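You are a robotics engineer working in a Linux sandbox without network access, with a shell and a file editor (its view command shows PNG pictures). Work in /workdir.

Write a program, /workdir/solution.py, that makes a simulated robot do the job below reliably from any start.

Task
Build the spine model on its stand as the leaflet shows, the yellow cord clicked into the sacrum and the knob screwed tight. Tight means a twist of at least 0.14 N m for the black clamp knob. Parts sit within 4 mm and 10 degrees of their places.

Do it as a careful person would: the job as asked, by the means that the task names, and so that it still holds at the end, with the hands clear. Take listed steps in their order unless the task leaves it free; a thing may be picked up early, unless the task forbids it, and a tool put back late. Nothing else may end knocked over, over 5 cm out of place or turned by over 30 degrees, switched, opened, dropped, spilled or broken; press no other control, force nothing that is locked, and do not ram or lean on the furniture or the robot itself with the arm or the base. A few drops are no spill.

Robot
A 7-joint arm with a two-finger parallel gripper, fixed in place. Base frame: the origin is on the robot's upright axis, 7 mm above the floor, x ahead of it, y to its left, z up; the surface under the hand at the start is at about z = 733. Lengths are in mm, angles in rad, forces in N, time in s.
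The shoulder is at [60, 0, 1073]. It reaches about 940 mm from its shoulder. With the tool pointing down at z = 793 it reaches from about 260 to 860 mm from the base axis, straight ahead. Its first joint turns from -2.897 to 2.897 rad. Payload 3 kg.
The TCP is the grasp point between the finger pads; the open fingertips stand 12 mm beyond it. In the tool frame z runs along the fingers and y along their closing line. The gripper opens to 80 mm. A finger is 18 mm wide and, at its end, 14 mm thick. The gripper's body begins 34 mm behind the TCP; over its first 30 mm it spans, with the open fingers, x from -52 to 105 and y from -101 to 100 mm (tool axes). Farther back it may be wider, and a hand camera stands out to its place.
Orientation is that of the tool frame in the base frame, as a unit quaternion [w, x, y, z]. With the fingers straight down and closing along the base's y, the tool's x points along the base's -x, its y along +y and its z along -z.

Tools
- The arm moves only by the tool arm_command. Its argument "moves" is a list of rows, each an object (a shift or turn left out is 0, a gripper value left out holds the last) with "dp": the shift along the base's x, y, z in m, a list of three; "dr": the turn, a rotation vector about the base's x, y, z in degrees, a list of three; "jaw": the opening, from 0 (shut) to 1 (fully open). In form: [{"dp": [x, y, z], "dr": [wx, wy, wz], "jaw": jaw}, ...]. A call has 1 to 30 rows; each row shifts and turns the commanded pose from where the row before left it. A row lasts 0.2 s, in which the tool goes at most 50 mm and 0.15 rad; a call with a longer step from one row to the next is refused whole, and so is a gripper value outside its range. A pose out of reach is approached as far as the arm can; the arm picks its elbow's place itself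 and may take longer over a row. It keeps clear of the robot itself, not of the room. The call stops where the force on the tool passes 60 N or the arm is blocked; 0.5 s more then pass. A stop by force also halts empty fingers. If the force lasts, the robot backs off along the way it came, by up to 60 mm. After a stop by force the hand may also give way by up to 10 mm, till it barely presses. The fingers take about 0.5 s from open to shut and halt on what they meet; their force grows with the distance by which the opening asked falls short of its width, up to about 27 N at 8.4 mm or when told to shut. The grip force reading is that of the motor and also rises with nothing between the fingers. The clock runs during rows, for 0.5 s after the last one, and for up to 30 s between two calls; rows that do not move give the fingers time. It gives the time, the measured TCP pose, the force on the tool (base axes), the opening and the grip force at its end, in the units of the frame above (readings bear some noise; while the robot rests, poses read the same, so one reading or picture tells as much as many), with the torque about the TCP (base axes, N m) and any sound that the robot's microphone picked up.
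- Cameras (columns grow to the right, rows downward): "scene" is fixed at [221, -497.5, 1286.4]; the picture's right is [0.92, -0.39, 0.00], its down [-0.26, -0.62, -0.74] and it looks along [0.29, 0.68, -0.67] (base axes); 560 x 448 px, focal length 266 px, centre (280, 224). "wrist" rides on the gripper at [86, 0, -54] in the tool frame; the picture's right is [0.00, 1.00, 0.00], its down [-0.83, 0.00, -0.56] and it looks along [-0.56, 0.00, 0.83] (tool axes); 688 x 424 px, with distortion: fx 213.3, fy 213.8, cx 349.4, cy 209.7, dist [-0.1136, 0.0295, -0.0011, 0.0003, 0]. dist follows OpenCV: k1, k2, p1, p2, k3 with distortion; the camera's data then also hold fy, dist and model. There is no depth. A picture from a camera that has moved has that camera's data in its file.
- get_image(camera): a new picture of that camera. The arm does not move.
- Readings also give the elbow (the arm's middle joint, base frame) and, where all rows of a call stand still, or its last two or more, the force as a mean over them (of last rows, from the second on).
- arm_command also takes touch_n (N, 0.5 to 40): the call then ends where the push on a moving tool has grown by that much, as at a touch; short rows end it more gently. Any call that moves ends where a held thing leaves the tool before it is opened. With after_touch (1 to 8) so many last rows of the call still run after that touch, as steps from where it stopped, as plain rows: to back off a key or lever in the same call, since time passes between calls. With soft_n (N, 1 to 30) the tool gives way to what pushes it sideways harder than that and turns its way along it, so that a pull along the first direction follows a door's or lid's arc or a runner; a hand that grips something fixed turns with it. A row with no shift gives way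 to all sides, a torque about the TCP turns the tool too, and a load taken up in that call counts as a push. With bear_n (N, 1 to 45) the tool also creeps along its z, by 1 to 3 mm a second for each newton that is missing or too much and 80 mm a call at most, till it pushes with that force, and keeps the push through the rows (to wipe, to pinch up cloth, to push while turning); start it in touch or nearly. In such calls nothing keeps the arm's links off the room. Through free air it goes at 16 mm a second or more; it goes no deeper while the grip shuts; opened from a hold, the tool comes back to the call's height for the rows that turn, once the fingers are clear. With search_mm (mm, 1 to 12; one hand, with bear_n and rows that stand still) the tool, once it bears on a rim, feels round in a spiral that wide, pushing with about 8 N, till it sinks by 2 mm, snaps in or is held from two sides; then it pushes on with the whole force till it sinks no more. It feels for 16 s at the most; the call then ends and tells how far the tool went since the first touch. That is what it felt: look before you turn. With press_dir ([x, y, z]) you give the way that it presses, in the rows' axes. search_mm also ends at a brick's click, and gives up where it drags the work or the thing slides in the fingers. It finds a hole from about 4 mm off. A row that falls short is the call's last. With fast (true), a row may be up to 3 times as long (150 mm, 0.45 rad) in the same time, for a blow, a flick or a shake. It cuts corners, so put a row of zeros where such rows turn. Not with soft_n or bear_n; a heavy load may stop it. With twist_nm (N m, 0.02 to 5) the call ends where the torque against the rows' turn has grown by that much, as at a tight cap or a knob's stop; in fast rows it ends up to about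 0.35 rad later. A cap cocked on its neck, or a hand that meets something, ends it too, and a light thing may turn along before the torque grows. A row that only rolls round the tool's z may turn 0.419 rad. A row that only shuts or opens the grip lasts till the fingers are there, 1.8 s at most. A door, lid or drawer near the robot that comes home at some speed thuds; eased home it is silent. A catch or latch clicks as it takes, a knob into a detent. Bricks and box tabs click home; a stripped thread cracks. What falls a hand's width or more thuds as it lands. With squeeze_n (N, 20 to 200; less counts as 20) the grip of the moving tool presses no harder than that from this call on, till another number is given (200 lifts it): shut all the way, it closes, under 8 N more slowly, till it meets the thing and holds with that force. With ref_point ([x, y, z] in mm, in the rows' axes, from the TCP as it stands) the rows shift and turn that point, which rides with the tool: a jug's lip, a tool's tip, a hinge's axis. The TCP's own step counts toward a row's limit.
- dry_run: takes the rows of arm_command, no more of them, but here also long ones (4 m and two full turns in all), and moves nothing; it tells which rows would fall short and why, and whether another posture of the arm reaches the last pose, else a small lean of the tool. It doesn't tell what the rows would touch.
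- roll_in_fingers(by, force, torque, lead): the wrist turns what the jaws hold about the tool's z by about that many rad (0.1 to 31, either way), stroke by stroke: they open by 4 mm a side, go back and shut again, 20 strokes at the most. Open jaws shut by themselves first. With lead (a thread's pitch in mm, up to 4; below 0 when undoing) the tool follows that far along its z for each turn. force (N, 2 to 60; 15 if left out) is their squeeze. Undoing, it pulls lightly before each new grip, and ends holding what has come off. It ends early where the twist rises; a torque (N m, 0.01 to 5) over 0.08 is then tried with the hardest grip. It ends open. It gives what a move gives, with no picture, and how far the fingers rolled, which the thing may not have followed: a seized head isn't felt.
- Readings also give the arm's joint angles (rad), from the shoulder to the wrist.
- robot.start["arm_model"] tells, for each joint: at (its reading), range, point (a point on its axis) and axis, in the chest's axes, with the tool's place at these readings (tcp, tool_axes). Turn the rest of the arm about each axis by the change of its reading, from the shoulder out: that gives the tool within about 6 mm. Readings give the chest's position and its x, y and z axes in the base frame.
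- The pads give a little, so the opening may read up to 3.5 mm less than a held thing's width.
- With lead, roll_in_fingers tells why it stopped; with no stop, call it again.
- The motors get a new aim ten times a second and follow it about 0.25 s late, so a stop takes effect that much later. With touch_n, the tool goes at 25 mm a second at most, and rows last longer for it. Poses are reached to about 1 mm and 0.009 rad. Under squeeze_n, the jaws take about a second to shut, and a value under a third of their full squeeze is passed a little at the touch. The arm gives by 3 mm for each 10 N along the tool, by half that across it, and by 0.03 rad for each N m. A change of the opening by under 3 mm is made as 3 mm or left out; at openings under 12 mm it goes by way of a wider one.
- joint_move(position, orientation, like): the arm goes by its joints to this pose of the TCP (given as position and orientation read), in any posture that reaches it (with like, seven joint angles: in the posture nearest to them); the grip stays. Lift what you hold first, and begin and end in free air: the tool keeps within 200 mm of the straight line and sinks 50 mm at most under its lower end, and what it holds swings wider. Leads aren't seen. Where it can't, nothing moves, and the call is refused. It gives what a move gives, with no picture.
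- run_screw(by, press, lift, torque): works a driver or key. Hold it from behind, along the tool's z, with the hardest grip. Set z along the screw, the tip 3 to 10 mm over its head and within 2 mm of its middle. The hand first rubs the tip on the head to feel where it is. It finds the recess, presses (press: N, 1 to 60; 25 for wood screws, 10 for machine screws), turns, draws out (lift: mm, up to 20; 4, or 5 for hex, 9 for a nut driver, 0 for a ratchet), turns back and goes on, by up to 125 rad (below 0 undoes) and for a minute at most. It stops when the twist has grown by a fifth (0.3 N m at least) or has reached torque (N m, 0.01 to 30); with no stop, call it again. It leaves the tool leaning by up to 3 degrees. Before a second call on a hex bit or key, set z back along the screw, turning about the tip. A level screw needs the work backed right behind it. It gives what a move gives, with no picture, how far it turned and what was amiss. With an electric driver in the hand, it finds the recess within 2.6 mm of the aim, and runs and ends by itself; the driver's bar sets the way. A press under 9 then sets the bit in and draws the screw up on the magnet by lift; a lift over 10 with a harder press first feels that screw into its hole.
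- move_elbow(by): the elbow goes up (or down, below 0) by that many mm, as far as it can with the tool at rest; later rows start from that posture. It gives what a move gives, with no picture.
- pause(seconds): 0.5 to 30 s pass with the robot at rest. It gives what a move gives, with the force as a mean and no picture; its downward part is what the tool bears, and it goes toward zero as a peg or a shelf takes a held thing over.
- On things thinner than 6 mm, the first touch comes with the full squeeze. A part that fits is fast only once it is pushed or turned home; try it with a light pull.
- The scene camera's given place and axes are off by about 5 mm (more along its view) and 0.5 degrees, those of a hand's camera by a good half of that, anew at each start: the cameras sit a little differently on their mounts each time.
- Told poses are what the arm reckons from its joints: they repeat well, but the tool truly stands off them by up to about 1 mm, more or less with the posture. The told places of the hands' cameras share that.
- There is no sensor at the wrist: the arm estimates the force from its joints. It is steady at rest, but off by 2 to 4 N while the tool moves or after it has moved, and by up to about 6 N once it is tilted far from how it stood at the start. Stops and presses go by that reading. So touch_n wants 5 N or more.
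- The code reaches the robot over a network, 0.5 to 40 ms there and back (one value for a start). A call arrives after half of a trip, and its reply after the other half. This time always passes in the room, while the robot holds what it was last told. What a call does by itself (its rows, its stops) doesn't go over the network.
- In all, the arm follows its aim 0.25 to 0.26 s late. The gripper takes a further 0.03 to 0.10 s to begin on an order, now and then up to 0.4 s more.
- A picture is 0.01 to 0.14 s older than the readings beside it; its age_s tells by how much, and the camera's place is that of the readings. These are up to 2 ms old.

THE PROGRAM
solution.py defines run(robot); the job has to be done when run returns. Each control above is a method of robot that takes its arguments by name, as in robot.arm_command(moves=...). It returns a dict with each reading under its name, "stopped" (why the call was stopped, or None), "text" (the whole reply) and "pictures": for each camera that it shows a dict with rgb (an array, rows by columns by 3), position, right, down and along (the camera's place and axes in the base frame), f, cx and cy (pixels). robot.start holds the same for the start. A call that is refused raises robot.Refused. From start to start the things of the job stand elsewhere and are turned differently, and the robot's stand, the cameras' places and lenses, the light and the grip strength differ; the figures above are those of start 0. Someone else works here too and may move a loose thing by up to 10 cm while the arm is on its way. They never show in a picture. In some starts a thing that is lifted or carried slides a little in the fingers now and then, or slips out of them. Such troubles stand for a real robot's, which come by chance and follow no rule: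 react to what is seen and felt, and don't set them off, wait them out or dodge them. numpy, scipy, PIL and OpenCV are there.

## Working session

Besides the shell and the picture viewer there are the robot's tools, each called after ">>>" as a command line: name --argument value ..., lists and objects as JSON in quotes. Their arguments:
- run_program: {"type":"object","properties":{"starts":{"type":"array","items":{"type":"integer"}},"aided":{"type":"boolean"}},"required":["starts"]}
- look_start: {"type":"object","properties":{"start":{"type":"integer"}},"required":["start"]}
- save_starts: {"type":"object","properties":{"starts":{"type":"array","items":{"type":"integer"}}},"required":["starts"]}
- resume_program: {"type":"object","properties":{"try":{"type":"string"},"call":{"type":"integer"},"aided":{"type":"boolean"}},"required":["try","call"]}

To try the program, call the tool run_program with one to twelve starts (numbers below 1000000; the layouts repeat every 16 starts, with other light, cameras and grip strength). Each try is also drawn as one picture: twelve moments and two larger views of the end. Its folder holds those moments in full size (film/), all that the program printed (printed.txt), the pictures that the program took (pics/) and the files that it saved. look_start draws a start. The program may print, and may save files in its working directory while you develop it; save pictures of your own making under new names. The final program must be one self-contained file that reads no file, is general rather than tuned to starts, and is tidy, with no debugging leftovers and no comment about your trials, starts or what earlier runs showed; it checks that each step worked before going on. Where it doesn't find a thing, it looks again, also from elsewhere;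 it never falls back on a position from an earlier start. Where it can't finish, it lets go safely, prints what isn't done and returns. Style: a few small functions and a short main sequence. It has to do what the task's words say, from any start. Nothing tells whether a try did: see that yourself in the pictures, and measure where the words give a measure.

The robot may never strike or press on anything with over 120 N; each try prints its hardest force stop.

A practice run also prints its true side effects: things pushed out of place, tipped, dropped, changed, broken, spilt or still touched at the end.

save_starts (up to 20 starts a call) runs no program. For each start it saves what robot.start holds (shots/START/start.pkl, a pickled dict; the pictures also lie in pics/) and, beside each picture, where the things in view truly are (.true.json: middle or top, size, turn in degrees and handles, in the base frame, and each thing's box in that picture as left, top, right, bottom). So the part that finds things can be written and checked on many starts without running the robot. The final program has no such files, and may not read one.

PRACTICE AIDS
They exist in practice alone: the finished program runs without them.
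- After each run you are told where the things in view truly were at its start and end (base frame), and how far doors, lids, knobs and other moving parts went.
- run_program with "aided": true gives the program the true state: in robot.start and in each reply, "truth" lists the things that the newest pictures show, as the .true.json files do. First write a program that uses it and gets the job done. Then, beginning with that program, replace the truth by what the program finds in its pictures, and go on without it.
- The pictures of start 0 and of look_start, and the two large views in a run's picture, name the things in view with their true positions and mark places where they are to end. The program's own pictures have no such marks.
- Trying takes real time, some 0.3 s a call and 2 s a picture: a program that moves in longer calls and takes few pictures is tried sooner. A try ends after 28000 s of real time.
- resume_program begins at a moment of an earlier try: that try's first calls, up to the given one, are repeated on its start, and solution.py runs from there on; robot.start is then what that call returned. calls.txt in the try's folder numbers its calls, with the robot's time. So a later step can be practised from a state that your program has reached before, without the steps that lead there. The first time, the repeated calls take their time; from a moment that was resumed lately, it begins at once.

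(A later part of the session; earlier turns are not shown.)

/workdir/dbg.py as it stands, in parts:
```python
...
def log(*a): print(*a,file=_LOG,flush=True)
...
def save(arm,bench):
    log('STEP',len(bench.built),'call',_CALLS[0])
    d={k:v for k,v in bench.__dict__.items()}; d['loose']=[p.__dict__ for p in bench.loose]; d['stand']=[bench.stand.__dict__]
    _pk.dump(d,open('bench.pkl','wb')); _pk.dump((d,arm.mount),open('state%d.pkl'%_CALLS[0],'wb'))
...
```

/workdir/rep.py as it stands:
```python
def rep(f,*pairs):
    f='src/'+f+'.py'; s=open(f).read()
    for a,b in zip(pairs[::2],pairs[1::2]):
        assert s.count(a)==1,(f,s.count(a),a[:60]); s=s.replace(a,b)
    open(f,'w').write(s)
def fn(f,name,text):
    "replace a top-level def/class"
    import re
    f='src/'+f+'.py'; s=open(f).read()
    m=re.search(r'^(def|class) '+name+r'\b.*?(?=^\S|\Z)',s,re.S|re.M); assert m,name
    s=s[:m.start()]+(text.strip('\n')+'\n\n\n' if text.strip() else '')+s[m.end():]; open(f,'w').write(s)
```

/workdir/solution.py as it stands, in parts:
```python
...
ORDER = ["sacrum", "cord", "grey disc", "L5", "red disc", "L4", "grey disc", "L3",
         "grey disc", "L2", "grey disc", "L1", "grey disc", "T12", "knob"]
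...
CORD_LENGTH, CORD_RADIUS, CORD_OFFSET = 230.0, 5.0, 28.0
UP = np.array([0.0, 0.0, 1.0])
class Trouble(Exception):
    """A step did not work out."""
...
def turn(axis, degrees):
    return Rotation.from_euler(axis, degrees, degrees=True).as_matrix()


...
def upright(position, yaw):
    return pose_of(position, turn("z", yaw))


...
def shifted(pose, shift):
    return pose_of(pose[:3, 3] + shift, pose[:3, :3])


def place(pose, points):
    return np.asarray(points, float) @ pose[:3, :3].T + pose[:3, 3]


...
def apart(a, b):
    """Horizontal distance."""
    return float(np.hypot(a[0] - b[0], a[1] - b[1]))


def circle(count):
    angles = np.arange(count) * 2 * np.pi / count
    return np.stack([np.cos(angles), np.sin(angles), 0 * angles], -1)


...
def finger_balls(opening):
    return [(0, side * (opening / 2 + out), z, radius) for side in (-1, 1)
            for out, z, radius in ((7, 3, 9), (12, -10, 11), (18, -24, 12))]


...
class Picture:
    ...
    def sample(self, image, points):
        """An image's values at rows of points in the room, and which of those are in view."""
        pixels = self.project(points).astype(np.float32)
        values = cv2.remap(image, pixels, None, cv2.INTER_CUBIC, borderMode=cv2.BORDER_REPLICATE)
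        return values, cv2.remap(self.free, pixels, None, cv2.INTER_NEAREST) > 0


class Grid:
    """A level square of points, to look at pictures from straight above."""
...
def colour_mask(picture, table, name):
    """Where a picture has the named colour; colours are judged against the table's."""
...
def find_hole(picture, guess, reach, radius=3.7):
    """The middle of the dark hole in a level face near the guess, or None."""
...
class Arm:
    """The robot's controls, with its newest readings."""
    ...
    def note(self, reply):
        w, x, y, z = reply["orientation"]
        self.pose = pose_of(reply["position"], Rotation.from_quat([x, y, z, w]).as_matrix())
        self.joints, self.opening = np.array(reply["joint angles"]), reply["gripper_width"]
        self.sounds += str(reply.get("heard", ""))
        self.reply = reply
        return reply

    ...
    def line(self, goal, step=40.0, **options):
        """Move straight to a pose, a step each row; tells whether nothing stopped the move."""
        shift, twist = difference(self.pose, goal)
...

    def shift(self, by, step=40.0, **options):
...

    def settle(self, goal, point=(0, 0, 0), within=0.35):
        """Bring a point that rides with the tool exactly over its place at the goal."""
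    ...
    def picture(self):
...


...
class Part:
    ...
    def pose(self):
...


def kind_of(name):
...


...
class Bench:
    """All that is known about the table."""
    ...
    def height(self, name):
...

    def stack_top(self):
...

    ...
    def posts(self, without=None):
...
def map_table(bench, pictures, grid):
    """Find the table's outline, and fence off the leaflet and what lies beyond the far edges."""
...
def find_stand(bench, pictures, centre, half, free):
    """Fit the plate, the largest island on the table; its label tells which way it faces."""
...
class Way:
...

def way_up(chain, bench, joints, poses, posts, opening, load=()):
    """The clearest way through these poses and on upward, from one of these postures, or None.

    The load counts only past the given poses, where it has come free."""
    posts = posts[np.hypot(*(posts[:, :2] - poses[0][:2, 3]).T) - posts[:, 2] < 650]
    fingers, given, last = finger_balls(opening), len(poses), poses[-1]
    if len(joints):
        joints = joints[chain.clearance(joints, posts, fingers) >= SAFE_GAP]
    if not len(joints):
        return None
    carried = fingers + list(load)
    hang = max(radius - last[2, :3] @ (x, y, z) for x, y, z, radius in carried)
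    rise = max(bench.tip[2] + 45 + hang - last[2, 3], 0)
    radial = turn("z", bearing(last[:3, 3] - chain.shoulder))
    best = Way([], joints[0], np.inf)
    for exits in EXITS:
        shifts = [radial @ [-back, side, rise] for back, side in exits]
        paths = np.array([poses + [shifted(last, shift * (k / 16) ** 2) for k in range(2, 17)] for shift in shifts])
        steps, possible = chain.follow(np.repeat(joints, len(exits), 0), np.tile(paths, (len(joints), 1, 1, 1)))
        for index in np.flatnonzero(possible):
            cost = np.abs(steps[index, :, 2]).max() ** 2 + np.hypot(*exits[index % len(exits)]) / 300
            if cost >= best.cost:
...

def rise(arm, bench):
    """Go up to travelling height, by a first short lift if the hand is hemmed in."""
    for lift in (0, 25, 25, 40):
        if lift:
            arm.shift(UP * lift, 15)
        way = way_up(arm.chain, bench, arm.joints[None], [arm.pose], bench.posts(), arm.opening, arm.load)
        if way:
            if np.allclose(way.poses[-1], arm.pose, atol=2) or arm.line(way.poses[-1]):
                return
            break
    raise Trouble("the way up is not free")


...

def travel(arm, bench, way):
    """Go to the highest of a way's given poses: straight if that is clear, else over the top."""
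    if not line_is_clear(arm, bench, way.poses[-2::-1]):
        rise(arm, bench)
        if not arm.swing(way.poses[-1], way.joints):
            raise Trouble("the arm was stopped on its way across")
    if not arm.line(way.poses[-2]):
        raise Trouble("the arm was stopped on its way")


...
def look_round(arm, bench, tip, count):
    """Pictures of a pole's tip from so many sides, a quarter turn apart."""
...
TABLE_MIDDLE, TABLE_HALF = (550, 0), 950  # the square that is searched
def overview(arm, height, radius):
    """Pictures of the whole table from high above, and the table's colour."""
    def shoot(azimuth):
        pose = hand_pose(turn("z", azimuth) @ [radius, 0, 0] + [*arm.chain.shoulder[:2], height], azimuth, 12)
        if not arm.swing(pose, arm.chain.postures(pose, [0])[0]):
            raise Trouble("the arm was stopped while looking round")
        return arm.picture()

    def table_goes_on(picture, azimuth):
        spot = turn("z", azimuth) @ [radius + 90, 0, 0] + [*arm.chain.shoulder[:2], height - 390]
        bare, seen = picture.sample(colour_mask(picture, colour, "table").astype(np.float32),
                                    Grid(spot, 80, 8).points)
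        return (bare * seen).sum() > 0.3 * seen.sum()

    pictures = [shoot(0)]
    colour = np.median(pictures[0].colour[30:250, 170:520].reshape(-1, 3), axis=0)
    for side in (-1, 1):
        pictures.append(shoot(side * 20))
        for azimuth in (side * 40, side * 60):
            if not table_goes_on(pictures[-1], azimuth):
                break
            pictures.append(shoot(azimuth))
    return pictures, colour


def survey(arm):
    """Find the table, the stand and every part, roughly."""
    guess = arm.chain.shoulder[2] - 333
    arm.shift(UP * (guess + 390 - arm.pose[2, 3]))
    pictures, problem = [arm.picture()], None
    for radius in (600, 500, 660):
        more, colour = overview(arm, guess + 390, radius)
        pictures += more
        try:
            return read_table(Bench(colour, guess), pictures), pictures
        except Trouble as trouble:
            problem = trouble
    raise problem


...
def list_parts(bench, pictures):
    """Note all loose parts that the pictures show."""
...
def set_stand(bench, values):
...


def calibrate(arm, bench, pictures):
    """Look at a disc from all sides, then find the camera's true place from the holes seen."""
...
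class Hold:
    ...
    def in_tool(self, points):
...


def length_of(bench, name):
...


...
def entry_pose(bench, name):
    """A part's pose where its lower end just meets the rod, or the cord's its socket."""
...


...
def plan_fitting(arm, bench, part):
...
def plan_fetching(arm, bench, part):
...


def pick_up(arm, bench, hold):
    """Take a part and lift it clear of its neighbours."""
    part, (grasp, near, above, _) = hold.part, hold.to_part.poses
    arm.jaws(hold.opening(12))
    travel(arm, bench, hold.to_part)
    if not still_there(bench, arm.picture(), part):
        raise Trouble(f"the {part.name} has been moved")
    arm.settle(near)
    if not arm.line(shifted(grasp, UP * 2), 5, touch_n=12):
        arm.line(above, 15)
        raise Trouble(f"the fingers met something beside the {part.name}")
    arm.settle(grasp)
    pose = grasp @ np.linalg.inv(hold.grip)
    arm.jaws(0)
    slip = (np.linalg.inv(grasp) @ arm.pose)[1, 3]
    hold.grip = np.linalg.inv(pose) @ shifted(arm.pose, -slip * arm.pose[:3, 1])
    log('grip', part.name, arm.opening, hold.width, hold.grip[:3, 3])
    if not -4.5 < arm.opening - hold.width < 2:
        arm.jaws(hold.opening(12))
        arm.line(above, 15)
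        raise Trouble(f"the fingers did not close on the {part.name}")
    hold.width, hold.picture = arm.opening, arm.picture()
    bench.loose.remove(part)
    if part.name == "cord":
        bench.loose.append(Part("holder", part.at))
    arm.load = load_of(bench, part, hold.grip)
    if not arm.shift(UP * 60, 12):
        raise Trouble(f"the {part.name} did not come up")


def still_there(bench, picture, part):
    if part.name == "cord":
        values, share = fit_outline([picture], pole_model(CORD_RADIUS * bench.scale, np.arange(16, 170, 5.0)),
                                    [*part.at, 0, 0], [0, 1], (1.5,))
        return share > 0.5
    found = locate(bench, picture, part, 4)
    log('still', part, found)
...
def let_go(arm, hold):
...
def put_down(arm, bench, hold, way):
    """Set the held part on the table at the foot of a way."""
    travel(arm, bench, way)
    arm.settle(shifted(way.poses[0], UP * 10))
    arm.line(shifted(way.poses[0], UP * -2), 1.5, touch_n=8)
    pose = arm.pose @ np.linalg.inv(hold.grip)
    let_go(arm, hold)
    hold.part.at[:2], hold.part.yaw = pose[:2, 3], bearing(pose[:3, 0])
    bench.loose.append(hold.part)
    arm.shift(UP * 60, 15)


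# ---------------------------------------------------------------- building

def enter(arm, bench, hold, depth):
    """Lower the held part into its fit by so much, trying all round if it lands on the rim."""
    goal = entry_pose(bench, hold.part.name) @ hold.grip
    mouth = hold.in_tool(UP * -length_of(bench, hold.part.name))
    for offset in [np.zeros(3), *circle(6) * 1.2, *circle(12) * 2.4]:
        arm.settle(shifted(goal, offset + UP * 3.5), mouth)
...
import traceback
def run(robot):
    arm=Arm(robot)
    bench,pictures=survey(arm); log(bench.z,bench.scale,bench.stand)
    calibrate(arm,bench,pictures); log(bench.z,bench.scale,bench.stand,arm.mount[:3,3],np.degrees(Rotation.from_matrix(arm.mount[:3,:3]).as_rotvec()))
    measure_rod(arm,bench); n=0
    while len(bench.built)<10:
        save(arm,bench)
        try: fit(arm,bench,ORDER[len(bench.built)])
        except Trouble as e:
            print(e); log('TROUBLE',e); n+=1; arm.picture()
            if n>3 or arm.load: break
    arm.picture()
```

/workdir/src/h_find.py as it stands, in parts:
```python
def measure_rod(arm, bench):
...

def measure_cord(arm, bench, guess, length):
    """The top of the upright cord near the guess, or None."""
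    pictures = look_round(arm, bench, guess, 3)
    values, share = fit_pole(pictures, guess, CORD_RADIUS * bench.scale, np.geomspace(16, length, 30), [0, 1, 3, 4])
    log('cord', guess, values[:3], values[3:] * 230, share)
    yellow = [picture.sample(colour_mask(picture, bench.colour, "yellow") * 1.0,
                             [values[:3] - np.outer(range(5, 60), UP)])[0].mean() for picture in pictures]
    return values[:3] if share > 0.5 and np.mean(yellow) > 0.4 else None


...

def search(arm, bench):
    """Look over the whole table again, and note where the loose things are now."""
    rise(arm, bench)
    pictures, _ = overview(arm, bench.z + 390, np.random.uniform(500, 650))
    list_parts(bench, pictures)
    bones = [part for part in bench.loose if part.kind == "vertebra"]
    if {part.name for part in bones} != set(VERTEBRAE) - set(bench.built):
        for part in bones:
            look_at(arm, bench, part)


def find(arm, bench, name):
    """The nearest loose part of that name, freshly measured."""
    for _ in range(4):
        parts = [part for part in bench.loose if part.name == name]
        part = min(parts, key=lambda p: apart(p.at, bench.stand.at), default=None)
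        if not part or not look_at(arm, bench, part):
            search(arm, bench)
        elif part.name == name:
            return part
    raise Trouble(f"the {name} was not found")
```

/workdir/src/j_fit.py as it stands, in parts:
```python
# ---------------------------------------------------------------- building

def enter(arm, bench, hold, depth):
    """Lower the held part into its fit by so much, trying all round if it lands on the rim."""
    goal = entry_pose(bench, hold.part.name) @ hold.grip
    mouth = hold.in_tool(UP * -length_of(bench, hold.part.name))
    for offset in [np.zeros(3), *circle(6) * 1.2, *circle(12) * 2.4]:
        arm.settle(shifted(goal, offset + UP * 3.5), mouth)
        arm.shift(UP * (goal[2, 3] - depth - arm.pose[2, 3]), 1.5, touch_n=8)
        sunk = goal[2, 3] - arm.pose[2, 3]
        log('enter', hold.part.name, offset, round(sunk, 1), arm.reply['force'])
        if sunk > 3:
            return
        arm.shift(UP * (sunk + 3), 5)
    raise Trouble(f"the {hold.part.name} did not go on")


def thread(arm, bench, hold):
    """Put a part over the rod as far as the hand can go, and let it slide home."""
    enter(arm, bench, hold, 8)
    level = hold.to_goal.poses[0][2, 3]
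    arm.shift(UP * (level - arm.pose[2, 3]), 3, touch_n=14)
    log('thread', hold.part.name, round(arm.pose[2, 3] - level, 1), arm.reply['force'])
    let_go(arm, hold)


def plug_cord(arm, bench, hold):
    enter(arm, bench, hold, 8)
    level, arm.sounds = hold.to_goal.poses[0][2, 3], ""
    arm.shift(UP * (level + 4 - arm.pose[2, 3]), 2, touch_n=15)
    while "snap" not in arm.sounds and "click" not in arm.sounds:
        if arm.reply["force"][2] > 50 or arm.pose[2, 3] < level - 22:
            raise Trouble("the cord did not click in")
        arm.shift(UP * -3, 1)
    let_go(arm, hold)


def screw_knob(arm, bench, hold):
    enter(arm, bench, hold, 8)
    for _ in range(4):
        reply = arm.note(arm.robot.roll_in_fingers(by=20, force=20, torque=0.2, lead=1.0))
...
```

```bash
cd /workdir && cat > e2.py <<'EOF'
from rep import *
rep('f_plan','''def way_up(chain''','''def rise_needed(bench, pose, carried):
    """How far under travelling height the hand is; up there all that it carries clears the rod."""
    hang = max(radius - pose[2, :3] @ (x, y, z) for x, y, z, radius in carried)
    return max(bench.tip[2] + 45 + hang - pose[2, 3], 0)


def way_up(chain''',
'''    hang = max(radius - last[2, :3] @ (x, y, z) for x, y, z, radius in carried)
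    rise = max(bench.tip[2] + 45 + hang - last[2, 3], 0)
''','''    rise = rise_needed(bench, last, carried)
''')
fn('f_plan','rise','''
def rise(arm, bench):
    """Go up to travelling height; a hand that is hemmed in first feels its way straight up."""
    while rise_needed(bench, arm.pose, finger_balls(arm.opening) + arm.load) > 3:
        way = way_up(arm.chain, bench, arm.joints[None], [arm.pose], bench.posts(), arm.opening, arm.load)
        level = arm.pose[2, 3]
        free = arm.line(way.poses[-1]) if way else arm.shift(UP * 25, 5, touch_n=20)
        if not free or arm.pose[2, 3] < level + 1:
            raise Trouble("the way up is not free")
''')
rep('g_survey','''    def table_goes_on(picture, azimuth):
        spot = turn("z", azimuth) @ [radius + 90, 0, 0] + [*arm.chain.shoulder[:2], height - 390]
        bare, seen = picture.sample(colour_mask(picture, colour, "table").astype(np.float32),
                                    Grid(spot, 80, 8).points)
        return (bare * seen).sum() > 0.3 * seen.sum()
''','''    def is_table(picture, azimuth, distance):
        spot = turn("z", azimuth) @ [distance, 0, 0] + [*arm.chain.shoulder[:2], height - 390]
        bare, seen = picture.sample(colour_mask(picture, colour, "table").astype(np.float32),
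                                    Grid(spot, 80, 8).points)
        return (bare * seen).sum() > 0.3 * seen.sum()
''','''            if not table_goes_on(pictures[-1], azimuth):''',
'''            if not any(is_table(pictures[-1], azimuth + side * 15, radius + more) for more in (0, 200)):''')
s=open('src/h_find.py').read()
s=s.replace('def measure_cord','''def prepare(arm):
    """Survey the table, calibrate the camera and measure the rod; all again if that fails."""
    for radius in (600, 560, 640, 500, 600):
        bench, arm.mount = None, np.eye(4)
        try:
            bench, pictures = survey(arm, radius)
            calibrate(arm, bench, pictures)
            measure_rod(arm, bench)
            return bench
        except Trouble as trouble:
            print(f"Looking again: {trouble}.")
            if bench:
                rise(arm, bench)
    raise Trouble("the kit could not be made out")


def measure_cord''',1)
open('src/h_find.py','w').write(s)
fn('g_survey','survey','''
def survey(arm, radius):
    """Find the table, the stand and every part, roughly."""
    guess = arm.chain.shoulder[2] - 333
    pictures, colour = overview(arm, guess + 390, radius)
    bench = Bench(colour, guess)
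    map_table(bench, pictures, Grid([*TABLE_MIDDLE, bench.z], 1300, 4.0))
    set_stand(bench, find_stand(bench, pictures, TABLE_MIDDLE, TABLE_HALF, [0, 1, 2, 3, 4]))
    list_parts(bench, pictures)
    kinds, needed = [part.kind for part in bench.loose], [kind_of(name) for name in ORDER]
    missing = sorted({kind for kind in needed if kinds.count(kind) < needed.count(kind)})
    if "cord" in missing or len(kinds) < len(needed) - 2:
        raise Trouble("could not make out every " + ", ".join(missing))
    return bench, pictures
''')
fn('g_survey','read_table','')
rep('g_survey','''    pictures = [shoot(0)]
    colour = np.median(pictures[0].colour''','''    arm.shift(UP * max(height - arm.pose[2, 3], 0))
    pictures = [arm.picture(), shoot(0)]
    colour = np.median(pictures[1].colour''')
rep('h_find','''def search(arm, bench):''','''def search(arm, bench, radius):''','np.random.uniform(500, 650)','radius',
'''    for _ in range(4):
        parts''','''    for radius in (600, 540, 640, 500):
        parts''','search(arm, bench)\n','search(arm, bench, radius)\n')
open('src/j_fit.py','w').write('''# ---------------------------------------------------------------- building

def enter(arm, bench, hold):
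    """Lower the held part into its fit, trying all round if it lands on the rim."""
    goal = entry_pose(bench, hold.part.name) @ hold.grip
    mouth = hold.in_tool(UP * -length_of(bench, hold.part.name))
    play, depth = (0.9, 2.0) if hold.part.name == "knob" else (1.4, 3.0)
    for offset in [np.zeros(3), *circle(6) * play, *circle(12) * 2 * play]:
        arm.settle(shifted(goal, offset + UP * 3.5), mouth)
        arm.shift(UP * (goal[2, 3] - 8 - arm.pose[2, 3]), 1.5, touch_n=8)
        sunk = goal[2, 3] - arm.pose[2, 3]
        log('enter', hold.part.name, offset, round(sunk, 1), arm.reply['force'])
        check_grip(arm, hold)
        if sunk > depth:
            return
        arm.shift(UP * (sunk + 3), 5)
    raise Trouble(f"the {hold.part.name} did not go on")


def thread(arm, bench, hold):
    """Guide a part down the rod as far as the hand can go, and let it slide home."""
    level = hold.to_goal.poses[0][2, 3]
    arm.shift(UP * (level - arm.pose[2, 3]), 3, touch_n=14)
    for twist in (3, -6, 9, -12):   # an arch that has met the cord's end is turned off it
        if arm.pose[2, 3] < level + 6:
            break
        arm.line(upright(bench.tip + UP * 2, twist) @ shifted(arm.pose, -bench.tip))
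        arm.shift(UP * (level - arm.pose[2, 3]), 3, touch_n=14)
    log('thread', hold.part.name, round(arm.pose[2, 3] - level, 1), arm.reply['force'])
    if arm.pose[2, 3] > level + 6:
        raise Trouble(f"the {hold.part.name} sticks on the rod")
    let_go(arm, hold)


def plug_cord(arm, bench, hold):
    """Push the cord down into the sacrum till it is heard to click."""
    level, arm.sounds = hold.to_goal.poses[0][2, 3], ""
    arm.shift(UP * (level + 4 - arm.pose[2, 3]), 2, touch_n=15)
    while "snap" not in arm.sounds and "click" not in arm.sounds:
        if arm.reply["force"][2] > 50 or arm.pose[2, 3] < level - 22:
            raise Trouble("the cord did not click in")
        arm.shift(UP * -3, 1)
    let_go(arm, hold)


def screw_knob(arm, bench, hold):
    """Run the knob down its thread till the twist tells that it is tight."""
    arm.load = []
    for _ in range(6):
        reply = arm.note(arm.robot.roll_in_fingers(by=24, force=20, torque=KNOB_TWIST, lead=1.0))
        log('knob', reply["stopped"], reply["fingers rolled"], arm.pose[2, 3] - bench.stack_top() - bench.height("knob"))
        if "twist" in (reply["stopped"] or ""):
            return
    raise Trouble("the knob did not come tight")


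def inspect(arm, bench, name):
    top = np.append(bench.tip[:2], bench.stack_top())
    if name == "cord":
        guess = bench.socket + UP * 202 * bench.scale
        bench.cord_top = measure_cord(arm, bench, guess, 150)
        if bench.cord_top is None:
            bench.cord_top = guess
    elif name == "sacrum":
        pictures = look_round(arm, bench, bench.tip, 4)
        guess = place(upright(top, bench.stand.yaw), [0, CORD_OFFSET * bench.scale, 0])
        holes = [find_hole(picture, guess, 4, 5.6 * bench.scale) for picture in pictures]
        log('socket', guess, holes)
        bench.socket = np.mean([hole for hole in holes if hole is not None] or [guess], 0)
    else:
        arm.picture()


def fit(arm, bench, name):
    """Do one step of the leaflet; a part that lies badly for it is only brought nearer."""
    part = find(arm, bench, name)
    direct = plan_fitting(arm, bench, part)
    hold = direct or plan_fetching(arm, bench, part)
    if not hold:
        raise Trouble(f"the {name} is out of reach")
    try:
        pick_up(arm, bench, hold)
        if not direct:
            return put_down(arm, bench, hold, hold.to_goal)
        travel(arm, bench, hold.to_goal)
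        arm.picture()
        check_grip(arm, hold)
        enter(arm, bench, hold)
        {"cord": plug_cord, "knob": screw_knob}.get(name, thread)(arm, bench, hold)
    except Trouble:
        put_back(arm, bench, hold)
        raise
    bench.built.append(name)
    arm.shift(UP * (bench.tip[2] + 22 - arm.pose[2, 3]), 15)
    inspect(arm, bench, name)


def build(arm, bench):
    """Go through the leaflet's steps, with a few tries for each."""
    for step, name in enumerate(ORDER):
        for _ in range(6):
            save(arm, bench)
            try:
                fit(arm, bench, name)
            except Trouble as trouble:
                print(f"Trying again: {trouble}.")
                log('TROUBLE', trouble)
            if len(bench.built) > step:
                break
        else:
            raise Trouble(f"the {name} could not be fitted")


''')
rep('a_head','UP = np','KNOB_TWIST = 0.25  # N m; 0.14 counts as tight, and the reading is rough\nUP = np')
rep('i_hold','''        raise Trouble(f"the {part.name} did not come up")
''','''        raise Trouble(f"the {part.name} did not come up")
    check_grip(arm, hold)


def check_grip(arm, hold):
    if arm.opening < hold.width / 2:
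        arm.load = []
        raise Trouble(f"the {hold.part.name} slipped out of the fingers")
''','''    travel(arm, bench, way)
    arm.settle(shifted(way.poses[0], UP * 10))''','''    travel(arm, bench, way)
    check_grip(arm, hold)
    arm.picture()
    arm.settle(shifted(way.poses[0], UP * 30))''',
'''    arm.shift(UP * 60, 15)
''','''    arm.shift(UP * 60, 15)


def put_back(arm, bench, hold):
    """Draw a part that is still held off the stand, and return it to where it was taken."""
    if arm.load:
        if apart(arm.pose[:3, 3], hold.to_goal.poses[0][:3, 3]) < 15:
            arm.shift(UP * max(hold.to_goal.poses[-2][2, 3] - arm.pose[2, 3], 0), 5)
        put_down(arm, bench, hold, hold.to_part)
''')
open('main.py','w').write('''def run(robot):
    arm, bench = Arm(robot), None
    try:
        bench = prepare(arm)
        build(arm, bench)
        rise(arm, bench)
        print("The spine model is built.")
    except (Trouble, robot.Refused) as trouble:
        print(f"Stopped: {trouble}. Not done: {', '.join(ORDER[len(bench.built) if bench else 0:])}.")
''')
open('x9.py','w').write('''def run(robot):
    arm, bench = Arm(robot), None
    try:
        bench = prepare(arm)
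        build(arm, bench)
    except (Trouble, robot.Refused) as trouble:
        print(f"Stopped: {trouble}. Not done: {', '.join(ORDER[len(bench.built) if bench else 0:])}.")
    arm.picture()
_build=build
def build(arm,bench):
    ORDER.pop(); _build(arm,bench); save(arm,bench)
''')
EOF
python e2.py && cat src/*.py dbg.py x9.py > solution.py && python -c "import ast;ast.parse(open('solution.py').read())"
```

```text
(no output)
```

```bash
cd /workdir && python - <<'EOF'
from rep import *
rep('i_hold','''    arm.settle(shifted(way.poses[0], UP * 30))
    arm.line(shifted(way.poses[0], UP * -2), 1.5, touch_n=8)''','''    arm.settle(way.poses[-2])
    arm.line(shifted(way.poses[0], UP * -2), 2.5, touch_n=8)''')
EOF
cat src/*.py dbg.py x9.py > solution.py
```

```text
(no output)
```

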